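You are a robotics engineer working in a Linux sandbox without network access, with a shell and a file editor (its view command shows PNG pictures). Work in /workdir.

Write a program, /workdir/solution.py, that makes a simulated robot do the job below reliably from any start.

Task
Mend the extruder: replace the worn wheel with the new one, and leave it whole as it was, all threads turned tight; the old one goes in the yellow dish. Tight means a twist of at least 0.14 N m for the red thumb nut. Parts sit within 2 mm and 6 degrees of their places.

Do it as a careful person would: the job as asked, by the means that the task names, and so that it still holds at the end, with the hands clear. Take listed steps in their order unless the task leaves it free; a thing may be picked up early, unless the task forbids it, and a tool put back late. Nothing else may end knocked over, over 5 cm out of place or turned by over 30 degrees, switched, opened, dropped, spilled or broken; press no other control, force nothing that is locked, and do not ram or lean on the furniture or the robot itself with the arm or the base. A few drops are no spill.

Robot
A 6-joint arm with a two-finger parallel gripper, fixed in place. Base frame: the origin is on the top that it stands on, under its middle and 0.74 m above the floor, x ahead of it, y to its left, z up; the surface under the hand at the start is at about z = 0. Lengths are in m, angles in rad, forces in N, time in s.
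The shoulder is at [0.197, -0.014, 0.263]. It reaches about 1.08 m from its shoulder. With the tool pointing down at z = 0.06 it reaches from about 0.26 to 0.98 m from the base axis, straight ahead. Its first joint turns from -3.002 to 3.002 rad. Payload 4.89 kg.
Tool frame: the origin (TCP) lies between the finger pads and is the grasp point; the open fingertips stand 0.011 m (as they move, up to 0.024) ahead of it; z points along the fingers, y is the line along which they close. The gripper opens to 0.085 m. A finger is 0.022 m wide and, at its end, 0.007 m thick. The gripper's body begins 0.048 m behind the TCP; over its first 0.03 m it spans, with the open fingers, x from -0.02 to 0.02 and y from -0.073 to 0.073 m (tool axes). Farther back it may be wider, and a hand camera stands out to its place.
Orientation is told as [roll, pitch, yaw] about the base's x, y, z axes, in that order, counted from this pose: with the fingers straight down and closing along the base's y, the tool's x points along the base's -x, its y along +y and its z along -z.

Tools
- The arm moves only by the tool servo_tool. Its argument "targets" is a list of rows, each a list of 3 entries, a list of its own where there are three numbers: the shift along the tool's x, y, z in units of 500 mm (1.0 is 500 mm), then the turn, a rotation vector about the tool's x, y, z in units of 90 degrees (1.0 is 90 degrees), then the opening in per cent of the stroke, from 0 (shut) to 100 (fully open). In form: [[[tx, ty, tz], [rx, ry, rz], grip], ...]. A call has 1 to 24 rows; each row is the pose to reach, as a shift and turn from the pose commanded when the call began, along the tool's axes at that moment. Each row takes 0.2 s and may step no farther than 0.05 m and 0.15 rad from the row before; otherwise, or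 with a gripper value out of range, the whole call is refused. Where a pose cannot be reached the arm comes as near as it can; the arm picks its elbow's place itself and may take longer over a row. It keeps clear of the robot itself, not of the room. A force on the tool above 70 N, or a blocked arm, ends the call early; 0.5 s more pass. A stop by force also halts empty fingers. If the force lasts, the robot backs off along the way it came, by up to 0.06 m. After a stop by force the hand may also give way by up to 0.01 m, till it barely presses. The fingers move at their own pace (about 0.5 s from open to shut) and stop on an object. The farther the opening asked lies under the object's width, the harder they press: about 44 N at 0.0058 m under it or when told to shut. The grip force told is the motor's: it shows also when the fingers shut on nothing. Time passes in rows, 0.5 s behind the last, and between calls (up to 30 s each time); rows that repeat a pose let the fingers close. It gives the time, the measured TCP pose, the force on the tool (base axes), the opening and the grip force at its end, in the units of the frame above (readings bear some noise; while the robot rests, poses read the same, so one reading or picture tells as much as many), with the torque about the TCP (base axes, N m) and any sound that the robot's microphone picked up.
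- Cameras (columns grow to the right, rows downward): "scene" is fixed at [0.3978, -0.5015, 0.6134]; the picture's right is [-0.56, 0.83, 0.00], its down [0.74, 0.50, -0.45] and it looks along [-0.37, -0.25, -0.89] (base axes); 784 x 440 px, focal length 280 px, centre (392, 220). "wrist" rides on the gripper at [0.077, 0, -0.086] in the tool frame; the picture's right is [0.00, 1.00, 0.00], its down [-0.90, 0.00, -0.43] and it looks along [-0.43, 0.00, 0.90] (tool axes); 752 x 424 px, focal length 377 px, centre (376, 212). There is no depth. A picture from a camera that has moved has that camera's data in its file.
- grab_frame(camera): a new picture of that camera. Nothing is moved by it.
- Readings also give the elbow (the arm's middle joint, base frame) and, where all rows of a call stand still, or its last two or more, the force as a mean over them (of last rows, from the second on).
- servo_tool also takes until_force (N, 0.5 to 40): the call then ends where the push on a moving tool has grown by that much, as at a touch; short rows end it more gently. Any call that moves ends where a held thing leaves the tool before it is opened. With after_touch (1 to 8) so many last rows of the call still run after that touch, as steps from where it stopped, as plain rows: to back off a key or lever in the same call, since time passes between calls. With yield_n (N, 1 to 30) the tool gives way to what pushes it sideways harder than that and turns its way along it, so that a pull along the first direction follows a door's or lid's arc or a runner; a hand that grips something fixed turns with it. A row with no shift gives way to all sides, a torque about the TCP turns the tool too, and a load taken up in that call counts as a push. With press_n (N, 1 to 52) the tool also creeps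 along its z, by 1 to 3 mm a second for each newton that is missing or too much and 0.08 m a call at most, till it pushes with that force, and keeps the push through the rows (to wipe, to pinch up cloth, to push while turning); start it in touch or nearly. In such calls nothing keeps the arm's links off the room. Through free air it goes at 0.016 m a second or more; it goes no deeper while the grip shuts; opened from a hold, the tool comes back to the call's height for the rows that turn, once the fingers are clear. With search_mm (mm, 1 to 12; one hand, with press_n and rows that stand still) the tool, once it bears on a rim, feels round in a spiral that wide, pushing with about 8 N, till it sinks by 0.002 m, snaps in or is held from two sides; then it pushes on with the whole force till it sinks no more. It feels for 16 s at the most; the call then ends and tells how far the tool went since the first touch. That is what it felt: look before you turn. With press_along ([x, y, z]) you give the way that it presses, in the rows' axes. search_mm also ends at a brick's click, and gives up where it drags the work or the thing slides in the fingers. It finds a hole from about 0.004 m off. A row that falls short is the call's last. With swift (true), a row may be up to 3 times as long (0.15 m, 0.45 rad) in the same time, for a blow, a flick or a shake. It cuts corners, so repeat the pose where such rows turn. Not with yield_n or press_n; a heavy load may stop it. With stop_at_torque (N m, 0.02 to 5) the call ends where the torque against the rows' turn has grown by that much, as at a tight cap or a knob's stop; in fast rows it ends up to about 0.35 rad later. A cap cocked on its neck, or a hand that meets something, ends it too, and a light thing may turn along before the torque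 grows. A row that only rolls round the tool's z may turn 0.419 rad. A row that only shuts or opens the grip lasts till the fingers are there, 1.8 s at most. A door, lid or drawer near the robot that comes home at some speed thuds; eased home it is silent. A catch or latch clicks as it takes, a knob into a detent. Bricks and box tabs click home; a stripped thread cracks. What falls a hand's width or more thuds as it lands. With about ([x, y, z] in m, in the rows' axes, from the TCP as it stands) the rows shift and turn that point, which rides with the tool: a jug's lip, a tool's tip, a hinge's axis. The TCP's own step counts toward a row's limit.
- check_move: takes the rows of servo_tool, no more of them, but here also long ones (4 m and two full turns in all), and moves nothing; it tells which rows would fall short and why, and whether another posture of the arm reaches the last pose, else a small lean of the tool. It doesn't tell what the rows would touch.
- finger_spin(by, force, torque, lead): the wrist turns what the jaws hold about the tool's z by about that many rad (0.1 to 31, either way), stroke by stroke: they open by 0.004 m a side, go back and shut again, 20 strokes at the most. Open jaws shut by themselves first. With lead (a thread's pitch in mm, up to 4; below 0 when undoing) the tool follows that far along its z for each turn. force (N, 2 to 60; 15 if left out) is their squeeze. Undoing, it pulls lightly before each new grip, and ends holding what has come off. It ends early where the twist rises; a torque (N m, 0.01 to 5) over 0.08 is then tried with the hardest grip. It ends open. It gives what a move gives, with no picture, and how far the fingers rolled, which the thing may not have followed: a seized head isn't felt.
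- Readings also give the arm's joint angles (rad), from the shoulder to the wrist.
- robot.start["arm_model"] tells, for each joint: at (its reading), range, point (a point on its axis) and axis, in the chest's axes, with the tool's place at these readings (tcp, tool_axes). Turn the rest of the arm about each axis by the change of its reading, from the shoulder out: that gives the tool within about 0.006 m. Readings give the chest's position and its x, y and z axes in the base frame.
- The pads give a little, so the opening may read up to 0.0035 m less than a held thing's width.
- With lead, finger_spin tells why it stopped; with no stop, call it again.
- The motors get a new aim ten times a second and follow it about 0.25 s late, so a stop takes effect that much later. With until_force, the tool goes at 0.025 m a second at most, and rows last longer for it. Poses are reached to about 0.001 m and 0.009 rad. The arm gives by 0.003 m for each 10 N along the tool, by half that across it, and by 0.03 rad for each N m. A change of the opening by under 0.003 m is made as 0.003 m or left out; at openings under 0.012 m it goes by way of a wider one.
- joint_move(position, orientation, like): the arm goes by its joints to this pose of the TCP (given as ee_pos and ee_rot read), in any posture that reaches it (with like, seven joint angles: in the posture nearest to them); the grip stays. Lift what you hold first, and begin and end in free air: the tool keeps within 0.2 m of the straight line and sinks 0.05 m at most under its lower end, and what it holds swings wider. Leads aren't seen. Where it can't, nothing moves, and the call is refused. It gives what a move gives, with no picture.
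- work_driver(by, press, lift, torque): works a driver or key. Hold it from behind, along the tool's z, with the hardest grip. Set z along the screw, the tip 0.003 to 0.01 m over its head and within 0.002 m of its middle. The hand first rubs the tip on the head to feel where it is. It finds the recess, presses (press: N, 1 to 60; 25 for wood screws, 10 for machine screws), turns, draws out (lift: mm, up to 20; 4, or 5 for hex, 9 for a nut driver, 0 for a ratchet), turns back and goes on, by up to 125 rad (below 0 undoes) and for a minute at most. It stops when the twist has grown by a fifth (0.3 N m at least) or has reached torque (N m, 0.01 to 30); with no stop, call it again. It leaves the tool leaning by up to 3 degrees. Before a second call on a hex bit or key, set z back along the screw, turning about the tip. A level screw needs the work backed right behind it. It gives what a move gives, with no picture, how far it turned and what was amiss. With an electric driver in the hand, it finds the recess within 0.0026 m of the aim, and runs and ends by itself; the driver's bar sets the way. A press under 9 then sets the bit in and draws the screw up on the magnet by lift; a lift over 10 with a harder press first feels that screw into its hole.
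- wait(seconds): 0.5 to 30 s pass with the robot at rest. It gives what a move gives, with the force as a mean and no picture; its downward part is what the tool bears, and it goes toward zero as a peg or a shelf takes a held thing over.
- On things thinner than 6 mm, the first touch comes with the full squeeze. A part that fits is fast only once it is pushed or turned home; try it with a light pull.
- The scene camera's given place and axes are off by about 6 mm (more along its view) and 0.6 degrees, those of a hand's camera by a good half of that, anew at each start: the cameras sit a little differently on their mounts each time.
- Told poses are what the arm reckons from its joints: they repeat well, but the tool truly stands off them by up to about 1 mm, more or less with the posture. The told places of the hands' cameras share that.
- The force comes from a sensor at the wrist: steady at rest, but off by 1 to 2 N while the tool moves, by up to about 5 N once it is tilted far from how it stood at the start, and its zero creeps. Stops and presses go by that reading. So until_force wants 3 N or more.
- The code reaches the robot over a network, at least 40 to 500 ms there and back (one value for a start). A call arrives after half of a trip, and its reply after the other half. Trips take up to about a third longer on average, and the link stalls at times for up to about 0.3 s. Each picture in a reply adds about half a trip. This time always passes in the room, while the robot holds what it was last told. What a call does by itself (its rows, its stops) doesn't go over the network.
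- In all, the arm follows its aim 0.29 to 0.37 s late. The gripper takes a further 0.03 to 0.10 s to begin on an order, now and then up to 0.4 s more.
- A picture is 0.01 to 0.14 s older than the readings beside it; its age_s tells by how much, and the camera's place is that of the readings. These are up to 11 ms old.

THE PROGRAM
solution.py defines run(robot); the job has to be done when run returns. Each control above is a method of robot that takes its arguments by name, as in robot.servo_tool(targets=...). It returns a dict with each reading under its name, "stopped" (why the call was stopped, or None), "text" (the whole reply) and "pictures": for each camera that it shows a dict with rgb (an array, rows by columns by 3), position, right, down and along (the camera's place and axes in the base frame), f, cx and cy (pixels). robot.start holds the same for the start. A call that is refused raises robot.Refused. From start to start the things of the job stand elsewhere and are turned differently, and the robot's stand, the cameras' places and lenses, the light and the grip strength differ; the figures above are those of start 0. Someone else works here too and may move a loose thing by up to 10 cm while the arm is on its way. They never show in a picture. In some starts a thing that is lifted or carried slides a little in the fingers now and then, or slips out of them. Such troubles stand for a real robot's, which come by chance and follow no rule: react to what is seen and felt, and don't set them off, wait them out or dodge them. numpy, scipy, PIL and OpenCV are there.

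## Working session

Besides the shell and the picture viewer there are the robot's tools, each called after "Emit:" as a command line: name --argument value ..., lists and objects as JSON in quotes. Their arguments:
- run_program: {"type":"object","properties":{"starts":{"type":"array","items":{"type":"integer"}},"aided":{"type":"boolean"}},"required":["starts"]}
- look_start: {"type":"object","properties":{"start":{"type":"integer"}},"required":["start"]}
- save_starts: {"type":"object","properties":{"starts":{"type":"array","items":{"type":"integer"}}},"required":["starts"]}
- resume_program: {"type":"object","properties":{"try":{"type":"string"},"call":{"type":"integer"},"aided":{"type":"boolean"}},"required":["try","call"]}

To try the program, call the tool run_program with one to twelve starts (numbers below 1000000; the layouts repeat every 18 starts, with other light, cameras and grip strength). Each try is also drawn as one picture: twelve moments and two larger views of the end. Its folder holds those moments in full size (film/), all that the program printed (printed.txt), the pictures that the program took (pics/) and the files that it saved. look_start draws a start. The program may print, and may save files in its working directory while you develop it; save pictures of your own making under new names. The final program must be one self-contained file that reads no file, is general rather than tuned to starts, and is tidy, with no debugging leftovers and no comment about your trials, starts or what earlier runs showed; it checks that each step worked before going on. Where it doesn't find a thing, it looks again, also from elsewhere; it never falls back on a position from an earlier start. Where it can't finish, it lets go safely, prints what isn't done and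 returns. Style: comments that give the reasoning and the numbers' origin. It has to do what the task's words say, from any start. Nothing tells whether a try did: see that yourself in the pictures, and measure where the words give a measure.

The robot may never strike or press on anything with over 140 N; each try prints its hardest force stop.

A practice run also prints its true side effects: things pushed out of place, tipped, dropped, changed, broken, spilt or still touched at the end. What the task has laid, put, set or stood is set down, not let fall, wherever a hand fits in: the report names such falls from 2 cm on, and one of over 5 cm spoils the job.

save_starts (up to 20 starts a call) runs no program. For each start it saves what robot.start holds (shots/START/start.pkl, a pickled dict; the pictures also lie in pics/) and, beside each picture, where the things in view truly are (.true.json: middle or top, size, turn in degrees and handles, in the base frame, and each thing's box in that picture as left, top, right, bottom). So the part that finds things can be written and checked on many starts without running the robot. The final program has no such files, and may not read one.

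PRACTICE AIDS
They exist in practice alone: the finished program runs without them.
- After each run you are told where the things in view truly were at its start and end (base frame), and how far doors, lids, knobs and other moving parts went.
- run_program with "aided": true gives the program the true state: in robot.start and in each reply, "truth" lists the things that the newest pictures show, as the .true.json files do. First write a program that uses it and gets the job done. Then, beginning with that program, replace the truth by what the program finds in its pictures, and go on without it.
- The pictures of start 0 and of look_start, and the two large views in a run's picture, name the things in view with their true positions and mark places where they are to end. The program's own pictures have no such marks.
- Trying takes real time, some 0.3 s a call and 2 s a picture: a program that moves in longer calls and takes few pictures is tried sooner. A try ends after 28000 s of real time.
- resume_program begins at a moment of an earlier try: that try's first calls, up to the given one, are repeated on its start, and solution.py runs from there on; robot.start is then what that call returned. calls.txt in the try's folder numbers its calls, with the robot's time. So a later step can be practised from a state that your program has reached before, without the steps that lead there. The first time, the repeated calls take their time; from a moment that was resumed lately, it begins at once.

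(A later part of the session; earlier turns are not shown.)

Emit:
run_program --starts '[5,10,2,3,4,6,8,17]' --aided true

```text
start 5: the program ran to its end; ended at 38 s after 28 calls; force stops 0; side effects: feed leaflet is still touched; picture: runs/014_start5/film.png
truly, at the start (base frame, m): new wheel middle [0.261, -0.21, 0.017], turned -12.0 degrees; extruder cover middle [0.39, -0.3, 0.087], turned 0.0 degrees; red thumb nut middle [0.352, -0.3, 0.098], turned 0.0 degrees; red thumb nut middle [0.428, -0.3, 0.098], turned 0.0 degrees; feed scrap top [0.338, -0.197, 0.013], turned 161.0 degrees; extruder leaflet middle [0.372, -0.012, 0.133], turned 6.0 degrees
truly, at the end (base frame, m): new wheel middle [0.261, -0.21, 0.017], turned -12.0 degrees; extruder cover middle [0.39, -0.3, 0.087], turned 0.0 degrees; red thumb nut middle [0.352, -0.3, 0.098], turned 0.0 degrees; red thumb nut middle [0.428, -0.3, 0.098], turned 0.0 degrees; feed scrap top [0.338, -0.197, 0.013], turned 161.0 degrees; yellow dish middle [0.338, -0.197, 0.02], turned 161.0 degrees; extruder middle [0.39, -0.3, 0.056], turned 0.0 degrees; extruder leaflet middle [0.375, -0.051, 0.143], turned 10.0 degrees; repair jig plate middle [0.39, -0.285, 0.01], turned 0.0 degrees
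1 0.1 | 
# v0 12.2 [0.391, -0.3002, 0.1494] [0.0, 0.001, 1.574] F [-0.09, -0.41, -0.22] T [-0.01, -0.06, 0.04] w 0.0851 0.0 | 
# v1 14.2 [0.4206, -0.2804, 0.2098] [0.0, 0.002, 1.573] F [-0.35, 0.16, 0.36] T [0.05, -0.06, -0.02] w 0.0851 0.1 | 
# v2 17.0 [0.39, -0.3002, 0.1405] [-0.007, -0.003, 0.785] F [-0.13, -0.02, 0.27] T [0.02, 0.01, 0.02] w 0.0851 0.1 | 
# v3 19.8 [0.3899, -0.3, 0.15] [-0.002, -0.005, 0.002] F [0.06, -0.18, -0.2] T [0.04, 0.0, -0.01] w 0.0851 0.1 | 
# v4 21.8 [0.4101, -0.3297, 0.2098] [0.005, 0.0, -0.007] F [-0.38, 0.24, 0.34] T [0.0, -0.06, 0.0] w 0.0851 0.1 | 
# v5 24.6 [0.3897, -0.3005, 0.1401] [0.0, 0.002, -0.787] F [0.11, -0.07, 0.1] T [-0.02, -0.01, 0.01] w 0.0851 0.0 | 
# v6 27.3 [0.3602, -0.2999, 0.2101] [0.0, 0.0, -1.571] F [-0.3, 0.09, -0.03] T [0.0, -0.06, 0.0] w 0.0851 0.0 | 
# v7 29.3 [0.3904, -0.3, 0.1494] [0.0, 0.0, -1.571] F [0.13, -0.21, -0.02] T [-0.02, -0.1, 0.02] w 0.0851 0.0 | 
# w 33.1 [0.2607, -0.2096, 0.1596] [-0.002, 0.0, 0.0] F [0.3, -0.2, 0.2] T [0.02, 0.03, 0.01] w 0.0343 0.0 | 
# w 35.3 [0.2605, -0.2102, 0.075] [-0.002, 0.0, -0.002] F [0.23, -0.42, 0.29] T [0.02, 0.01, 0.04] w 0.0343 0.1 | 
# w 37.2 [0.2608, -0.2101, 0.16] [-0.002, 0.0, -0.002] F [-0.2, -0.3, -0.4] T [0.05, -0.04, -0.01] w 0.0343 0.0 | 
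[{'name': 'new wheel', 'centre': [0.261, -0.21, 0.017], 'size': [0.018, 0.018, 0.016], 'yaw': -12.0, 'tilt': 0, 'foot_top_z': [0.009, 0.025]}, {'name': 'extruder cover', 'centre': [0.39, -0.3, 0.087], 'size': [0.1, 0.046, 0.009], 'yaw': 0.0, 'tilt': 0, 'foot_top_z': [0.083, 0.092]}, {'name': 'red thumb nut', 'centre': [0.352, -0.3, 0.098], 'size': [0.022, 0.022, 0.013], 'yaw': 0.0, 'tilt': 0, 'foot_top_z': [0.092, 0.105]}, {'name': 'red thumb nut', 'centre': [0.428, -0.3, 0.098], 'size': [0.022, 0.022, 0.013], 'yaw': 0.0, 'tilt': 0, 'foot_top_z': [0.092, 0.105]}, {'name': 'feed scrap', 'top': [0.338, -0.197, 0.013], 'size': [0.084, 0.069], 'yaw': 161.0}, {'name': 'yellow dish', 'centre': [0.338, -0.197, 0.02], 'size': [0.09, 0.075, 0.022], 'yaw': 161.0, 'tilt': 0, 'foot_top_z': [0.009, 0.031]}, {'name': 'extruder', 'centre': [0.39, -0.3, 0.056], 'size': [0.11, 0.08, 0.094], 'yaw': 0.0, 'tilt': 0, 'foot_top_z': [0.009, 0.103]}, {'name': 'extruder leaflet', 'centre': [0.375, -0.051, 0.143], 'size': [0.42, 0.193, 0.265], 'yaw': 10.0, 'tilt': 7, 'foot_top_z': [0.0, 0.286]}, {'name': 'repair jig plate', 'centre': [0.39, -0.285, 0.01], 'size': [0.6, 0.24, 0.02], 'yaw': 0.0, 'tilt': 0, 'foot_top_z': [0.0, 0.02]}]

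start 10: the program ran to its end; ended at 36 s after 28 calls; force stops 0; side effects: none; picture: runs/014_start10/film.png
truly, at the start (base frame, m): new wheel middle [0.52, 0.209, 0.017], turned -135.0 degrees; extruder cover middle [0.523, 0.099, 0.087], turned 45.0 degrees; red thumb nut middle [0.496, 0.072, 0.098], turned 45.0 degrees; red thumb nut middle [0.55, 0.126, 0.098], turned 45.0 degrees; feed scrap top [0.612, 0.223, 0.013], turned 45.0 degrees; yellow dish middle [0.612, 0.223, 0.02], turned 45.0 degrees; extruder middle [0.523, 0.099, 0.056], turned 45.0 degrees; extruder leaflet middle [0.308, 0.27, 0.133], turned 50.0 degrees; repair jig plate middle [0.513, 0.11, 0.01], turned 45.0 degrees
truly, at the end (base frame, m): new wheel middle [0.52, 0.209, 0.017], turned -135.0 degrees; extruder cover middle [0.523, 0.099, 0.087], turned 45.0 degrees; red thumb nut middle [0.496, 0.072, 0.098], turned 45.0 degrees; red thumb nut middle [0.55, 0.126, 0.098], turned 45.0 degrees; feed scrap top [0.612, 0.223, 0.013], turned 45.0 degrees; extruder middle [0.523, 0.099, 0.056], turned 45.0 degrees; yellow dish middle [0.612, 0.223, 0.02], turned 45.0 degrees; repair jig plate middle [0.513, 0.11, 0.01], turned 45.0 degrees; extruder leaflet middle [0.332, 0.276, 0.133], turned 52.0 degrees
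0.09, 0.11, 0.01] w 0.0852 0.1 | 
# v0 10.7 [0.5226, 0.099, 0.1502] [0.002, -0.003, 2.355] F [0.54, 0.0, 0.13] T [0.02, 0.03, 0.01] w 0.0852 0.1 | 
# v1 12.7 [0.5296, 0.1346, 0.2105] [0.002, -0.003, 2.355] F [0.29, 0.49, 0.19] T [-0.04, 0.06, 0.0] w 0.0852 0.1 | 
# v2 15.5 [0.5231, 0.0995, 0.1399] [0.002, 0.0, 1.572] F [0.37, 0.18, 0.23] T [-0.02, 0.03, 0.02] w 0.0852 0.1 | 
# v3 18.2 [0.5234, 0.0992, 0.1498] [0.0, 0.0, 0.787] F [0.21, 0.41, -0.08] T [-0.08, 0.08, 0.0] w 0.0852 0.0 | 
# v4 20.2 [0.5581, 0.092, 0.2096] [0.0, 0.0, 0.787] F [-0.32, 0.34, 0.24] T [-0.05, -0.03, 0.01] w 0.0852 0.0 | 
# v5 23.0 [0.5231, 0.0987, 0.14] [0.0, 0.0, -0.002] F [-0.05, 0.27, 0.26] T [-0.07, 0.02, 0.0] w 0.0852 0.0 | 
# v6 25.8 [0.5022, 0.0777, 0.2103] [0.003, 0.0, -0.784] F [-0.38, 0.6, -0.1] T [0.0, 0.0, 0.0] w 0.0852 0.1 | 
# v7 27.7 [0.5228, 0.0993, 0.1504] [0.003, 0.0, -0.782] F [0.41, 0.34, 0.35] T [0.02, -0.01, 0.02] w 0.0852 0.0 | 
# w 31.5 [0.5202, 0.2094, 0.1604] [0.0, 0.002, 0.783] F [0.4, -0.2, 0.0] T [0.03, 0.05, 0.01] w 0.0345 0.0 | 
# w 33.6 [0.5199, 0.2091, 0.0747] [0.0, 0.002, 0.782] F [0.21, 0.1, 0.36] T [0.03, 0.02, 0.0] w 0.0345 0.1 | 
# w 35.6 [0.5199, 0.209, 0.1595] [0.0, 0.002, 0.782] F [0.0, 0.6, -0.3] T [-0.09, -0.01, 0.0] w 0.0345 0.1 | 
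[{'name': 'new wheel', 'centre': [0.52, 0.209, 0.017], 'size': [0.018, 0.018, 0.016], 'yaw': -135.0, 'tilt': 0, 'foot_top_z': [0.009, 0.025]}, {'name': 'extruder cover', 'centre': [0.523, 0.099, 0.087], 'size': [0.1, 0.046, 0.009], 'yaw': 45.0, 'tilt': 0, 'foot_top_z': [0.083, 0.092]}, {'name': 'red thumb nut', 'centre': [0.496, 0.072, 0.098], 'size': [0.022, 0.022, 0.013], 'yaw': 45.0, 'tilt': 0, 'foot_top_z': [0.092, 0.105]}, {'name': 'red thumb nut', 'centre': [0.55, 0.126, 0.098], 'size': [0.022, 0.022, 0.013], 'yaw': 45.0, 'tilt': 0, 'foot_top_z': [0.092, 0.105]}, {'name': 'feed scrap', 'top': [0.612, 0.223, 0.013], 'size': [0.084, 0.069], 'yaw': 45.0}, {'name': 'extruder', 'centre': [0.523, 0.099, 0.056], 'size': [0.11, 0.08, 0.094], 'yaw': 45.0, 'tilt': 0, 'foot_top_z': [0.009, 0.103]}, {'name': 'yellow dish', 'centre': [0.612, 0.223, 0.02], 'size': [0.09, 0.075, 0.022], 'yaw': 45.0, 'tilt': 0, 'foot_top_z': [0.009, 0.031]}, {'name': 'repair jig plate', 'centre': [0.513, 0.11, 0.01], 'size': [0.6, 0.24, 0.02], 'yaw': 45.0, 'tilt': 0, 'foot_top_z': [0.0, 0.02]}, {'name': 'extruder leaflet', 'centre': [0.332, 0.276, 0.133], 'size': [0.42, 0.193, 0.265], 'yaw': 52.0, 'tilt': 0, 'foot_top_z': [0.0, 0.265]}]

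start 2: the program ran to its end; ended at 38 s after 28 calls; force stops 0; side effects: none; picture: runs/014_start2/film.png
truly, at the start (base frame, m): new wheel middle [0.464, 0.163, 0.017], turned -125.0 degrees; extruder cover middle [0.523, 0.099, 0.087], turned 45.0 degrees; red thumb nut middle [0.496, 0.072, 0.098], turned 45.0 degrees; red thumb nut middle [0.55, 0.126, 0.098], turned 45.0 degrees; worn wheel middle [0.523, 0.099, 0.073], turned 45.0 degrees; feed scrap top [0.612, 0.223, 0.013], turned 45.0 degrees; extruder leaflet middle [0.317, 0.287, 0.133], turned 45.0 degrees
truly, at the end (base frame, m): new wheel middle [0.464, 0.163, 0.017], turned -125.0 degrees; extruder cover middle [0.523, 0.099, 0.087], turned 45.0 degrees; red thumb nut middle [0.496, 0.072, 0.098], turned 45.0 degrees; red thumb nut middle [0.55, 0.126, 0.098], turned 45.0 degrees; feed scrap top [0.612, 0.223, 0.013], turned 45.0 degrees; extruder middle [0.523, 0.099, 0.056], turned 45.0 degrees; repair jig plate middle [0.513, 0.11, 0.01], turned 45.0 degrees; extruder leaflet middle [0.33, 0.292, 0.133], turned 46.0 degrees; yellow dish middle [0.612, 0.223, 0.02], turned 45.0 degrees
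ant on something, up to 5 N
# v0 12.3 [0.5232, 0.0994, 0.1503] [0.0, 0.002, 2.355] F [0.34, 0.1, -0.3] T [0.01, -0.04, 0.01] w 0.085 0.1 | 
# v1 14.3 [0.53, 0.1343, 0.2103] [0.0, 0.002, 2.355] F [-0.14, 0.37, 0.36] T [0.0, 0.01, -0.02] w 0.085 0.1 | 
# v2 17.1 [0.5231, 0.099, 0.14] [0.002, -0.003, 1.573] F [-0.01, 0.17, 0.01] T [-0.03, -0.01, 0.01] w 0.085 0.0 | 
# v3 19.9 [0.5228, 0.0988, 0.15] [-0.002, 0.0, 0.791] F [0.05, 0.27, -0.06] T [-0.03, 0.02, -0.02] w 0.085 0.0 | 
# v4 21.9 [0.558, 0.0917, 0.2103] [0.0, 0.002, 0.782] F [-0.04, 0.16, 0.55] T [-0.02, -0.05, -0.01] w 0.085 0.0 | 
# v5 24.7 [0.5227, 0.0989, 0.1397] [0.0, 0.004, 0.0] F [0.02, 0.26, 0.21] T [-0.02, 0.03, 0.0] w 0.085 0.1 | 
# v6 27.6 [0.502, 0.0779, 0.21] [0.0, 0.004, -0.785] F [-0.32, 0.19, -0.01] T [0.01, -0.02, -0.01] w 0.085 0.0 | 
# v7 29.6 [0.5231, 0.0989, 0.1499] [0.004, 0.0, -0.785] F [0.22, 0.25, -0.21] T [0.0, -0.09, 0.01] w 0.085 0.0 | 
# w 33.5 [0.4642, 0.1631, 0.1597] [-0.002, 0.0, 0.787] F [0.0, 0.3, 0.3] T [-0.04, 0.0, -0.01] w 0.0339 0.0 | 
# w 35.7 [0.4645, 0.1627, 0.075] [-0.002, 0.0, 0.785] F [0.17, -0.08, -0.1] T [0.04, 0.03, 0.01] w 0.0339 0.0 | 
# w 37.8 [0.464, 0.1628, 0.1604] [-0.002, 0.0, 0.787] F [-0.5, 0.0, -0.5] T [0.01, -0.07, -0.02] w 0.0339 0.0 | 
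[{'name': 'new wheel', 'centre': [0.464, 0.163, 0.017], 'size': [0.018, 0.018, 0.016], 'yaw': -125.0, 'tilt': 0, 'foot_top_z': [0.009, 0.025]}, {'name': 'extruder cover', 'centre': [0.523, 0.099, 0.087], 'size': [0.1, 0.046, 0.009], 'yaw': 45.0, 'tilt': 0, 'foot_top_z': [0.083, 0.092]}, {'name': 'red thumb nut', 'centre': [0.496, 0.072, 0.098], 'size': [0.022, 0.022, 0.013], 'yaw': 45.0, 'tilt': 0, 'foot_top_z': [0.092, 0.105]}, {'name': 'red thumb nut', 'centre': [0.55, 0.126, 0.098], 'size': [0.022, 0.022, 0.013], 'yaw': 45.0, 'tilt': 0, 'foot_top_z': [0.092, 0.105]}, {'name': 'feed scrap', 'top': [0.612, 0.223, 0.013], 'size': [0.084, 0.069], 'yaw': 45.0}, {'name': 'extruder', 'centre': [0.523, 0.099, 0.056], 'size': [0.11, 0.08, 0.094], 'yaw': 45.0, 'tilt': 0, 'foot_top_z': [0.009, 0.103]}, {'name': 'repair jig plate', 'centre': [0.513, 0.11, 0.01], 'size': [0.6, 0.24, 0.02], 'yaw': 45.0, 'tilt': 0, 'foot_top_z': [0.0, 0.02]}, {'name': 'extruder leaflet', 'centre': [0.33, 0.292, 0.133], 'size': [0.42, 0.193, 0.265], 'yaw': 46.0, 'tilt': 0, 'foot_top_z': [0.0, 0.265]}, {'name': 'yellow dish', 'centre': [0.612, 0.223, 0.02], 'size': [0.09, 0.075, 0.022], 'yaw': 45.0, 'tilt': 0, 'foot_top_z': [0.009, 0.031]}]

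start 3: the program ran to its end; ended at 42 s after 28 calls; force stops 0; side effects: none; picture: runs/014_start3/film.png
truly, at the start (base frame, m): new wheel middle [0.502, 0.188, 0.017], turned 73.0 degrees; extruder cover middle [0.453, 0.099, 0.087], turned 45.0 degrees; red thumb nut middle [0.426, 0.072, 0.098], turned 45.0 degrees; red thumb nut middle [0.479, 0.126, 0.098], turned 45.0 degrees; feed scrap top [0.365, 0.151, 0.013], turned -44.0 degrees; extruder middle [0.453, 0.099, 0.056], turned 45.0 degrees; repair jig plate middle [0.442, 0.11, 0.01], turned 45.0 degrees
truly, at the end (base frame, m): new wheel middle [0.502, 0.188, 0.017], turned 73.0 degrees; extruder cover middle [0.453, 0.099, 0.087], turned 45.0 degrees; red thumb nut middle [0.426, 0.072, 0.098], turned 45.0 degrees; red thumb nut middle [0.479, 0.126, 0.098], turned 45.0 degrees; feed scrap top [0.365, 0.151, 0.013], turned -44.0 degrees; extruder middle [0.453, 0.099, 0.056], turned 45.0 degrees; repair jig plate middle [0.442, 0.11, 0.01], turned 45.0 degrees; yellow dish middle [0.365, 0.151, 0.02], turned -44.0 degrees; extruder leaflet middle [0.313, 0.364, 0.133], turned 54.0 degrees
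528, 0.099, 0.1496] [0.001, -0.002, 2.353] F [-0.33, 0.05, 0.13] T [-0.03, -0.15, 0.0] w 0.0853 0.0 | 
# v1 14.8 [0.4601, 0.1342, 0.2103] [0.001, -0.002, 2.353] F [-0.81, 0.27, 0.33] T [0.05, -0.09, -0.01] w 0.0853 0.0 | 
# v2 17.9 [0.4525, 0.0988, 0.1398] [-0.005, 0.001, 1.573] F [-0.64, -0.25, 0.22] T [0.0, -0.08, 0.02] w 0.0853 0.1 | 
# v3 21.1 [0.4532, 0.0989, 0.1496] [-0.005, 0.002, 0.791] F [-0.8, 0.34, 0.13] T [-0.03, -0.11, -0.01] w 0.0853 0.1 | 
# v4 23.4 [0.4889, 0.0922, 0.2102] [0.002, -0.005, 0.782] F [-0.95, -0.19, 0.26] T [-0.04, -0.14, 0.0] w 0.0853 0.0 | 
# v5 26.5 [0.4535, 0.099, 0.1405] [0.002, -0.002, 0.002] F [-0.11, 0.09, 0.13] T [-0.01, -0.03, 0.02] w 0.0853 0.1 | 
# v6 29.7 [0.4315, 0.0781, 0.2099] [0.0, 0.0, -0.785] F [-0.22, 0.01, -0.37] T [0.0, 0.04, 0.01] w 0.0853 0.0 | 
# v7 32.0 [0.4525, 0.0992, 0.1492] [-0.002, 0.002, -0.785] F [0.26, 0.12, 0.14] T [-0.02, -0.05, 0.02] w 0.0853 0.1 | 
# w 36.1 [0.5028, 0.1872, 0.1599] [0.0, 0.004, 0.782] F [-0.9, -0.6, 0.5] T [0.06, -0.13, 0.01] w 0.0343 0.0 | 
# w 38.7 [0.5019, 0.1874, 0.0752] [0.0, 0.004, 0.782] F [-0.32, 0.59, 0.12] T [-0.08, -0.1, 0.02] w 0.0343 0.0 | 
# w 41.0 [0.5021, 0.1876, 0.1602] [0.0, 0.004, 0.782] F [-0.4, 0.1, -0.3] T [-0.02, -0.07, -0.01] w 0.0343 0.1 | 
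[{'name': 'new wheel', 'centre': [0.502, 0.188, 0.017], 'size': [0.018, 0.018, 0.016], 'yaw': 73.0, 'tilt': 0, 'foot_top_z': [0.009, 0.025]}, {'name': 'extruder cover', 'centre': [0.453, 0.099, 0.087], 'size': [0.1, 0.046, 0.009], 'yaw': 45.0, 'tilt': 0, 'foot_top_z': [0.083, 0.092]}, {'name': 'red thumb nut', 'centre': [0.426, 0.072, 0.098], 'size': [0.022, 0.022, 0.013], 'yaw': 45.0, 'tilt': 0, 'foot_top_z': [0.092, 0.105]}, {'name': 'red thumb nut', 'centre': [0.479, 0.126, 0.098], 'size': [0.022, 0.022, 0.013], 'yaw': 45.0, 'tilt': 0, 'foot_top_z': [0.092, 0.105]}, {'name': 'feed scrap', 'top': [0.365, 0.151, 0.013], 'size': [0.084, 0.069], 'yaw': -44.0}, {'name': 'extruder', 'centre': [0.453, 0.099, 0.056], 'size': [0.11, 0.08, 0.094], 'yaw': 45.0, 'tilt': 0, 'foot_top_z': [0.009, 0.103]}, {'name': 'repair jig plate', 'centre': [0.442, 0.11, 0.01], 'size': [0.6, 0.24, 0.02], 'yaw': 45.0, 'tilt': 0, 'foot_top_z': [0.0, 0.02]}, {'name': 'yellow dish', 'centre': [0.365, 0.151, 0.02], 'size': [0.09, 0.075, 0.022], 'yaw': -44.0, 'tilt': 0, 'foot_top_z': [0.009, 0.031]}, {'name': 'extruder leaflet', 'centre': [0.313, 0.364, 0.133], 'size': [0.42, 0.193, 0.265], 'yaw': 54.0, 'tilt': 0, 'foot_top_z': [0.0, 0.265]}]

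start 4: the program ran to its end; ended at 36 s after 28 calls; force stops 0; side effects: none; picture: runs/014_start4/film.png
truly, at the start (base frame, m): new wheel middle [0.301, -0.333, 0.017], turned 151.0 degrees; extruder cover middle [0.25, -0.49, 0.087], turned -90.0 degrees; red thumb nut middle [0.25, -0.452, 0.098], turned -90.0 degrees; red thumb nut middle [0.25, -0.528, 0.098], turned -90.0 degrees; feed scrap top [0.275, -0.64, 0.013], turned -90.0 degrees; extruder leaflet middle [0.537, -0.455, 0.133], turned -86.0 degrees; extruder middle [0.25, -0.49, 0.056], turned -90.0 degrees
truly, at the end (base frame, m): new wheel middle [0.301, -0.333, 0.017], turned 151.0 degrees; extruder cover middle [0.25, -0.49, 0.087], turned -90.0 degrees; red thumb nut middle [0.25, -0.452, 0.098], turned -90.0 degrees; red thumb nut middle [0.25, -0.528, 0.098], turned -90.0 degrees; feed scrap top [0.275, -0.64, 0.013], turned -90.0 degrees; extruder middle [0.25, -0.49, 0.056], turned -90.0 degrees; repair jig plate middle [0.265, -0.49, 0.01], turned -90.0 degrees; extruder leaflet middle [0.537, -0.455, 0.133], turned -86.0 degrees; yellow dish middle [0.275, -0.64, 0.02], turned -90.0 degrees
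02, 0.002, -0.002] F [-0.07, -0.78, -0.14] T [0.06, -0.03, 0.01] w 0.0852 0.0 | 
# v1 12.8 [0.2699, -0.5201, 0.2103] [0.002, 0.002, -0.002] F [-0.5, -0.38, 0.25] T [0.05, -0.11, -0.04] w 0.0852 0.0 | 
# v2 15.6 [0.2501, -0.4901, 0.1396] [0.0, 0.0, -0.782] F [-0.32, -0.53, 0.59] T [0.09, -0.03, 0.02] w 0.0852 0.0 | 
# v3 18.3 [0.2503, -0.49, 0.1496] [-0.002, 0.0, -1.567] F [-0.28, -0.47, -0.02] T [0.05, -0.05, -0.01] w 0.0852 0.1 | 
# v4 20.3 [0.2204, -0.5102, 0.21] [-0.002, 0.0, -1.567] F [-0.67, -0.29, 0.53] T [0.07, -0.05, -0.02] w 0.0852 0.1 | 
# v5 23.1 [0.25, -0.4904, 0.1405] [-0.002, 0.002, -2.36] F [-0.06, -0.45, 0.22] T [0.08, -0.02, 0.01] w 0.0852 0.1 | 
# v6 25.9 [0.2504, -0.4599, 0.2102] [0.006, 0.001, -3.138] F [-0.05, -0.08, 0.07] T [0.02, -0.02, -0.01] w 0.0852 0.0 | 
# v7 27.9 [0.2495, -0.4898, 0.1499] [-0.002, 0.003, 3.136] F [-0.09, -0.68, 0.06] T [0.0, -0.03, 0.0] w 0.0852 0.2 | 
# w 31.7 [0.3014, -0.3326, 0.1594] [0.0, -0.003, -1.572] F [-0.4, -0.7, 0.2] T [0.1, -0.08, 0.02] w 0.0341 0.0 | 
# w 33.9 [0.3009, -0.3327, 0.0747] [0.0, -0.003, -1.575] F [-0.27, -0.52, -0.15] T [0.04, -0.08, 0.02] w 0.0341 0.1 | 
# w 35.9 [0.3007, -0.3326, 0.1599] [0.0, -0.003, -1.575] F [-0.5, -0.1, -0.2] T [0.0, -0.09, -0.04] w 0.0341 0.1 | 
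[{'name': 'new wheel', 'centre': [0.301, -0.333, 0.017], 'size': [0.018, 0.018, 0.016], 'yaw': 151.0, 'tilt': 0, 'foot_top_z': [0.009, 0.025]}, {'name': 'extruder cover', 'centre': [0.25, -0.49, 0.087], 'size': [0.1, 0.046, 0.009], 'yaw': -90.0, 'tilt': 0, 'foot_top_z': [0.083, 0.092]}, {'name': 'red thumb nut', 'centre': [0.25, -0.452, 0.098], 'size': [0.022, 0.022, 0.013], 'yaw': -90.0, 'tilt': 0, 'foot_top_z': [0.092, 0.105]}, {'name': 'red thumb nut', 'centre': [0.25, -0.528, 0.098], 'size': [0.022, 0.022, 0.013], 'yaw': -90.0, 'tilt': 0, 'foot_top_z': [0.092, 0.105]}, {'name': 'feed scrap', 'top': [0.275, -0.64, 0.013], 'size': [0.084, 0.069], 'yaw': -90.0}, {'name': 'extruder', 'centre': [0.25, -0.49, 0.056], 'size': [0.11, 0.08, 0.094], 'yaw': -90.0, 'tilt': 0, 'foot_top_z': [0.009, 0.103]}, {'name': 'repair jig plate', 'centre': [0.265, -0.49, 0.01], 'size': [0.6, 0.24, 0.02], 'yaw': -90.0, 'tilt': 0, 'foot_top_z': [0.0, 0.02]}, {'name': 'extruder leaflet', 'centre': [0.537, -0.455, 0.133], 'size': [0.42, 0.193, 0.265], 'yaw': -86.0, 'tilt': 0, 'foot_top_z': [0.0, 0.265]}, {'name': 'yellow dish', 'centre': [0.275, -0.64, 0.02], 'size': [0.09, 0.075, 0.022], 'yaw': -90.0, 'tilt': 0, 'foot_top_z': [0.009, 0.031]}]

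start 6: the program ran to its end; ended at 32 s after 28 calls; force stops 0; side effects: none; picture: runs/014_start6/film.png
truly, at the start (base frame, m): new wheel middle [0.318, -0.317, 0.017], turned 94.0 degrees; extruder cover middle [0.25, -0.49, 0.087], turned -90.0 degrees; red thumb nut middle [0.25, -0.452, 0.098], turned -90.0 degrees; red thumb nut middle [0.25, -0.528, 0.098], turned -90.0 degrees; feed scrap top [0.304, -0.607, 0.013], turned 96.0 degrees; extruder leaflet middle [0.533, -0.495, 0.133], turned -81.0 degrees; extruder middle [0.25, -0.49, 0.056], turned -90.0 degrees; repair jig plate middle [0.265, -0.49, 0.01], turned -90.0 degrees
truly, at the end (base frame, m): new wheel middle [0.318, -0.317, 0.017], turned 94.0 degrees; extruder cover middle [0.25, -0.49, 0.087], turned -90.0 degrees; red thumb nut middle [0.25, -0.452, 0.098], turned -90.0 degrees; red thumb nut middle [0.25, -0.528, 0.098], turned -90.0 degrees; feed scrap top [0.304, -0.607, 0.013], turned 96.0 degrees; extruder middle [0.25, -0.49, 0.056], turned -90.0 degrees; repair jig plate middle [0.265, -0.49, 0.01], turned -90.0 degrees; extruder leaflet middle [0.533, -0.495, 0.133], turned -81.0 degrees; yellow dish middle [0.304, -0.607, 0.02], turned 96.0 degrees
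6] [0.002, 0.001, -0.005] F [0.11, -0.21, -0.24] T [-0.03, -0.01, 0.02] w 0.0853 0.0 | 
# v1 11.2 [0.2698, -0.5193, 0.2101] [0.0, 0.002, 0.004] F [0.04, -0.2, 0.18] T [0.02, -0.05, -0.02] w 0.0853 0.0 | 
# v2 13.7 [0.2507, -0.4903, 0.1401] [0.002, 0.0, -0.783] F [-0.54, -0.27, -0.22] T [0.04, -0.09, 0.02] w 0.0853 0.2 | 
# v3 16.2 [0.25, -0.4903, 0.1503] [0.0, 0.0, -1.569] F [-0.11, -0.2, -0.24] T [0.03, 0.0, -0.02] w 0.0853 0.0 | 
# v4 17.9 [0.2197, -0.5097, 0.2102] [0.0, 0.0, -1.569] F [-0.11, 0.12, 0.0] T [0.04, 0.04, -0.01] w 0.0853 0.0 | 
# v5 20.4 [0.2499, -0.4897, 0.1396] [0.002, -0.002, -2.358] F [0.12, -0.52, 0.23] T [0.01, 0.01, 0.02] w 0.0853 0.1 | 
# v6 22.9 [0.2501, -0.4605, 0.2104] [0.0, 0.006, 3.142] F [-0.12, -0.06, 0.26] T [0.0, -0.06, -0.02] w 0.0853 0.0 | 
# v7 24.6 [0.2498, -0.4899, 0.1497] [0.0, 0.005, -3.142] F [-0.01, -0.42, -0.44] T [-0.08, 0.0, 0.01] w 0.0853 0.0 | 
# w 28.1 [0.3182, -0.3167, 0.1598] [-0.004, -0.003, -1.572] F [-0.5, -0.5, -0.2] T [0.07, -0.08, 0.0] w 0.0335 0.1 | 
# w 30.0 [0.318, -0.3173, 0.0749] [-0.002, -0.004, -1.574] F [0.37, -0.54, -0.28] T [0.06, 0.03, 0.02] w 0.0335 0.0 | 
# w 31.7 [0.3181, -0.3171, 0.1602] [-0.002, -0.004, -1.574] F [-0.4, -0.1, -0.5] T [0.01, -0.08, -0.01] w 0.0335 0.0 | 
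[{'name': 'new wheel', 'centre': [0.318, -0.317, 0.017], 'size': [0.018, 0.018, 0.016], 'yaw': 94.0, 'tilt': 0, 'foot_top_z': [0.009, 0.025]}, {'name': 'extruder cover', 'centre': [0.25, -0.49, 0.087], 'size': [0.1, 0.046, 0.009], 'yaw': -90.0, 'tilt': 0, 'foot_top_z': [0.083, 0.092]}, {'name': 'red thumb nut', 'centre': [0.25, -0.452, 0.098], 'size': [0.022, 0.022, 0.013], 'yaw': -90.0, 'tilt': 0, 'foot_top_z': [0.092, 0.105]}, {'name': 'red thumb nut', 'centre': [0.25, -0.528, 0.098], 'size': [0.022, 0.022, 0.013], 'yaw': -90.0, 'tilt': 0, 'foot_top_z': [0.092, 0.105]}, {'name': 'feed scrap', 'top': [0.304, -0.607, 0.013], 'size': [0.084, 0.069], 'yaw': 96.0}, {'name': 'extruder', 'centre': [0.25, -0.49, 0.056], 'size': [0.11, 0.08, 0.094], 'yaw': -90.0, 'tilt': 0, 'foot_top_z': [0.009, 0.103]}, {'name': 'repair jig plate', 'centre': [0.265, -0.49, 0.01], 'size': [0.6, 0.24, 0.02], 'yaw': -90.0, 'tilt': 0, 'foot_top_z': [0.0, 0.02]}, {'name': 'extruder leaflet', 'centre': [0.533, -0.495, 0.133], 'size': [0.42, 0.193, 0.265], 'yaw': -81.0, 'tilt': 0, 'foot_top_z': [0.0, 0.265]}, {'name': 'yellow dish', 'centre': [0.304, -0.607, 0.02], 'size': [0.09, 0.075, 0.022], 'yaw': 96.0, 'tilt': 0, 'foot_top_z': [0.009, 0.031]}]

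start 8: the program ran to its end; ended at 35 s after 28 calls; force stops 0; side effects: none; picture: runs/014_start8/film.png
truly, at the start (base frame, m): new wheel middle [0.545, 0.233, 0.017], turned -13.0 degrees; extruder cover middle [0.559, 0.134, 0.087], turned 45.0 degrees; red thumb nut middle [0.532, 0.108, 0.098], turned 45.0 degrees; red thumb nut middle [0.585, 0.161, 0.098], turned 45.0 degrees; feed scrap top [0.647, 0.258, 0.013], turned 45.0 degrees; extruder middle [0.559, 0.134, 0.056], turned 45.0 degrees; repair jig plate middle [0.548, 0.145, 0.01], turned 45.0 degrees
truly, at the end (base frame, m): new wheel middle [0.545, 0.233, 0.017], turned -13.0 degrees; extruder cover middle [0.559, 0.134, 0.087], turned 45.0 degrees; red thumb nut middle [0.532, 0.108, 0.098], turned 45.0 degrees; red thumb nut middle [0.585, 0.161, 0.098], turned 45.0 degrees; feed scrap top [0.647, 0.258, 0.013], turned 45.0 degrees; extruder middle [0.559, 0.134, 0.056], turned 45.0 degrees; repair jig plate middle [0.548, 0.145, 0.01], turned 45.0 degrees; yellow dish middle [0.647, 0.258, 0.02], turned 45.0 degrees; extruder leaflet middle [0.421, 0.389, 0.133], turned 48.0 degrees
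.1337, 0.1499] [0.002, 0.0, 2.356] F [0.26, 0.04, -0.5] T [-0.05, -0.02, 0.02] w 0.0853 0.0 | 
# v1 13.0 [0.5663, 0.1695, 0.2107] [0.002, 0.0, 2.356] F [-0.36, 0.36, -0.07] T [-0.04, -0.06, -0.01] w 0.0853 0.0 | 
# v2 15.7 [0.5591, 0.1346, 0.1397] [0.0, -0.002, 1.573] F [-0.1, -0.04, -0.07] T [0.0, -0.01, 0.01] w 0.0853 0.1 | 
# v3 18.4 [0.559, 0.1338, 0.1497] [-0.002, -0.004, 0.785] F [-0.37, 0.11, -0.44] T [-0.07, -0.04, -0.01] w 0.0853 0.0 | 
# v4 20.2 [0.5939, 0.1266, 0.2104] [-0.002, -0.004, 0.785] F [-0.36, 0.08, 0.04] T [-0.07, 0.01, 0.01] w 0.0853 0.1 | 
# v5 22.9 [0.5593, 0.1344, 0.1397] [0.003, -0.002, 0.003] F [-0.07, 0.04, -0.22] T [0.03, -0.01, 0.01] w 0.0853 0.1 | 
# v6 25.5 [0.5377, 0.1126, 0.2099] [0.0, -0.002, -0.787] F [-0.35, 0.01, -0.15] T [-0.04, 0.01, -0.01] w 0.0853 0.0 | 
# v7 27.4 [0.5592, 0.1341, 0.1496] [0.0, -0.002, -0.787] F [0.45, 0.39, -0.4] T [-0.05, 0.01, 0.0] w 0.0853 0.1 | 
# w 31.0 [0.5451, 0.2327, 0.1602] [-0.002, 0.002, 0.786] F [-0.3, -0.2, -0.2] T [0.02, -0.04, -0.01] w 0.0345 0.0 | 
# w 33.1 [0.5446, 0.233, 0.0755] [-0.002, 0.002, 0.784] F [0.03, -0.03, -0.21] T [0.04, -0.03, 0.01] w 0.0345 0.1 | 
# w 35.0 [0.5447, 0.233, 0.1597] [0.004, 0.002, 0.785] F [-0.5, 0.1, 0.0] T [-0.01, -0.08, 0.0] w 0.0345 0.0 | 
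[{'name': 'new wheel', 'centre': [0.545, 0.233, 0.017], 'size': [0.018, 0.018, 0.016], 'yaw': -13.0, 'tilt': 0, 'foot_top_z': [0.009, 0.025]}, {'name': 'extruder cover', 'centre': [0.559, 0.134, 0.087], 'size': [0.1, 0.046, 0.009], 'yaw': 45.0, 'tilt': 0, 'foot_top_z': [0.083, 0.092]}, {'name': 'red thumb nut', 'centre': [0.532, 0.108, 0.098], 'size': [0.022, 0.022, 0.013], 'yaw': 45.0, 'tilt': 0, 'foot_top_z': [0.092, 0.105]}, {'name': 'red thumb nut', 'centre': [0.585, 0.161, 0.098], 'size': [0.022, 0.022, 0.013], 'yaw': 45.0, 'tilt': 0, 'foot_top_z': [0.092, 0.105]}, {'name': 'feed scrap', 'top': [0.647, 0.258, 0.013], 'size': [0.084, 0.069], 'yaw': 45.0}, {'name': 'extruder', 'centre': [0.559, 0.134, 0.056], 'size': [0.11, 0.08, 0.094], 'yaw': 45.0, 'tilt': 0, 'foot_top_z': [0.009, 0.103]}, {'name': 'repair jig plate', 'centre': [0.548, 0.145, 0.01], 'size': [0.6, 0.24, 0.02], 'yaw': 45.0, 'tilt': 0, 'foot_top_z': [0.0, 0.02]}, {'name': 'yellow dish', 'centre': [0.647, 0.258, 0.02], 'size': [0.09, 0.075, 0.022], 'yaw': 45.0, 'tilt': 0, 'foot_top_z': [0.009, 0.031]}, {'name': 'extruder leaflet', 'centre': [0.421, 0.389, 0.133], 'size': [0.42, 0.193, 0.265], 'yaw': 48.0, 'tilt': 0, 'foot_top_z': [0.0, 0.265]}]

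start 17: the program ran to its end; ended at 31 s after 28 calls; force stops 0; side effects: none; picture: runs/014_start17/film.png
truly, at the start (base frame, m): new wheel middle [0.421, 0.17, 0.017], turned 143.0 degrees; extruder cover middle [0.559, 0.134, 0.087], turned 45.0 degrees; red thumb nut middle [0.532, 0.108, 0.098], turned 45.0 degrees; red thumb nut middle [0.585, 0.161, 0.098], turned 45.0 degrees; feed scrap top [0.647, 0.258, 0.013], turned 45.0 degrees; extruder leaflet middle [0.335, 0.301, 0.133], turned 40.0 degrees
truly, at the end (base frame, m): new wheel middle [0.421, 0.17, 0.017], turned 143.0 degrees; extruder cover middle [0.559, 0.134, 0.087], turned 45.0 degrees; red thumb nut middle [0.532, 0.108, 0.098], turned 45.0 degrees; red thumb nut middle [0.585, 0.161, 0.098], turned 45.0 degrees; feed scrap top [0.647, 0.258, 0.013], turned 45.0 degrees; extruder leaflet middle [0.335, 0.301, 0.133], turned 40.0 degrees; extruder middle [0.559, 0.134, 0.056], turned 45.0 degrees; repair jig plate middle [0.548, 0.145, 0.01], turned 45.0 degrees; yellow dish middle [0.647, 0.258, 0.02], turned 45.0 degrees
 [0.5588, 0.1334, 0.1499] [-0.002, 0.0, 2.356] F [-0.11, 0.09, -0.05] T [0.04, -0.08, -0.01] w 0.0853 0.0 | 
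# v1 12.2 [0.5658, 0.1697, 0.2101] [-0.002, 0.0, 2.356] F [-0.58, 0.13, 0.46] T [0.04, -0.09, -0.02] w 0.0853 0.1 | 
# v2 14.5 [0.5584, 0.1343, 0.1401] [-0.002, 0.004, 1.569] F [-0.07, 0.49, 0.94] T [-0.1, -0.04, -0.02] w 0.0853 0.0 | 
# v3 16.8 [0.5586, 0.1337, 0.1496] [0.002, -0.002, 0.785] F [0.27, 0.33, 0.25] T [-0.04, 0.04, -0.03] w 0.0853 0.1 | 
# v4 18.4 [0.5942, 0.1272, 0.2102] [0.002, -0.002, 0.785] F [0.04, -0.39, 0.12] T [0.1, 0.02, -0.03] w 0.0853 0.1 | 
# v5 20.7 [0.5592, 0.1342, 0.1403] [0.002, 0.0, -0.006] F [-0.2, -0.11, 0.55] T [0.1, -0.05, -0.02] w 0.0853 0.0 | 
# v6 23.2 [0.538, 0.1127, 0.21] [0.002, -0.002, -0.78] F [-0.09, -0.09, 0.26] T [0.05, 0.04, -0.05] w 0.0853 0.1 | 
# v7 24.7 [0.5586, 0.1339, 0.1499] [-0.001, 0.0, -0.789] F [0.14, 0.14, 0.23] T [0.05, -0.06, 0.0] w 0.0853 0.2 | 
# w 28.1 [0.421, 0.1695, 0.1602] [-0.002, 0.002, 0.785] F [0.5, -0.1, -0.2] T [0.06, 0.06, -0.02] w 0.0345 0.1 | 
# w 29.8 [0.4205, 0.1703, 0.0753] [-0.002, 0.002, 0.785] F [0.28, -0.01, 0.41] T [0.03, -0.03, -0.01] w 0.0345 0.1 | 
# w 31.3 [0.4209, 0.17, 0.1601] [-0.002, 0.002, 0.785] F [0.2, -0.1, 0.2] T [0.02, 0.03, 0.0] w 0.0345 0.1 | 
[{'name': 'new wheel', 'centre': [0.421, 0.17, 0.017], 'size': [0.018, 0.018, 0.016], 'yaw': 143.0, 'tilt': 0, 'foot_top_z': [0.009, 0.025]}, {'name': 'extruder cover', 'centre': [0.559, 0.134, 0.087], 'size': [0.1, 0.046, 0.009], 'yaw': 45.0, 'tilt': 0, 'foot_top_z': [0.083, 0.092]}, {'name': 'red thumb nut', 'centre': [0.532, 0.108, 0.098], 'size': [0.022, 0.022, 0.013], 'yaw': 45.0, 'tilt': 0, 'foot_top_z': [0.092, 0.105]}, {'name': 'red thumb nut', 'centre': [0.585, 0.161, 0.098], 'size': [0.022, 0.022, 0.013], 'yaw': 45.0, 'tilt': 0, 'foot_top_z': [0.092, 0.105]}, {'name': 'feed scrap', 'top': [0.647, 0.258, 0.013], 'size': [0.084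, 0.069], 'yaw': 45.0}, {'name': 'extruder leaflet', 'centre': [0.335, 0.301, 0.133], 'size': [0.42, 0.193, 0.265], 'yaw': 40.0, 'tilt': 0, 'foot_top_z': [0.0, 0.265]}, {'name': 'extruder', 'centre': [0.559, 0.134, 0.056], 'size': [0.11, 0.08, 0.094], 'yaw': 45.0, 'tilt': 0, 'foot_top_z': [0.009, 0.103]}, {'name': 'repair jig plate', 'centre': [0.548, 0.145, 0.01], 'size': [0.6, 0.24, 0.02], 'yaw': 45.0, 'tilt': 0, 'foot_top_z': [0.0, 0.02]}, {'name': 'yellow dish', 'centre': [0.647, 0.258, 0.02], 'size': [0.09, 0.075, 0.022], 'yaw': 45.0, 'tilt': 0, 'foot_top_z': [0.009, 0.031]}]
```

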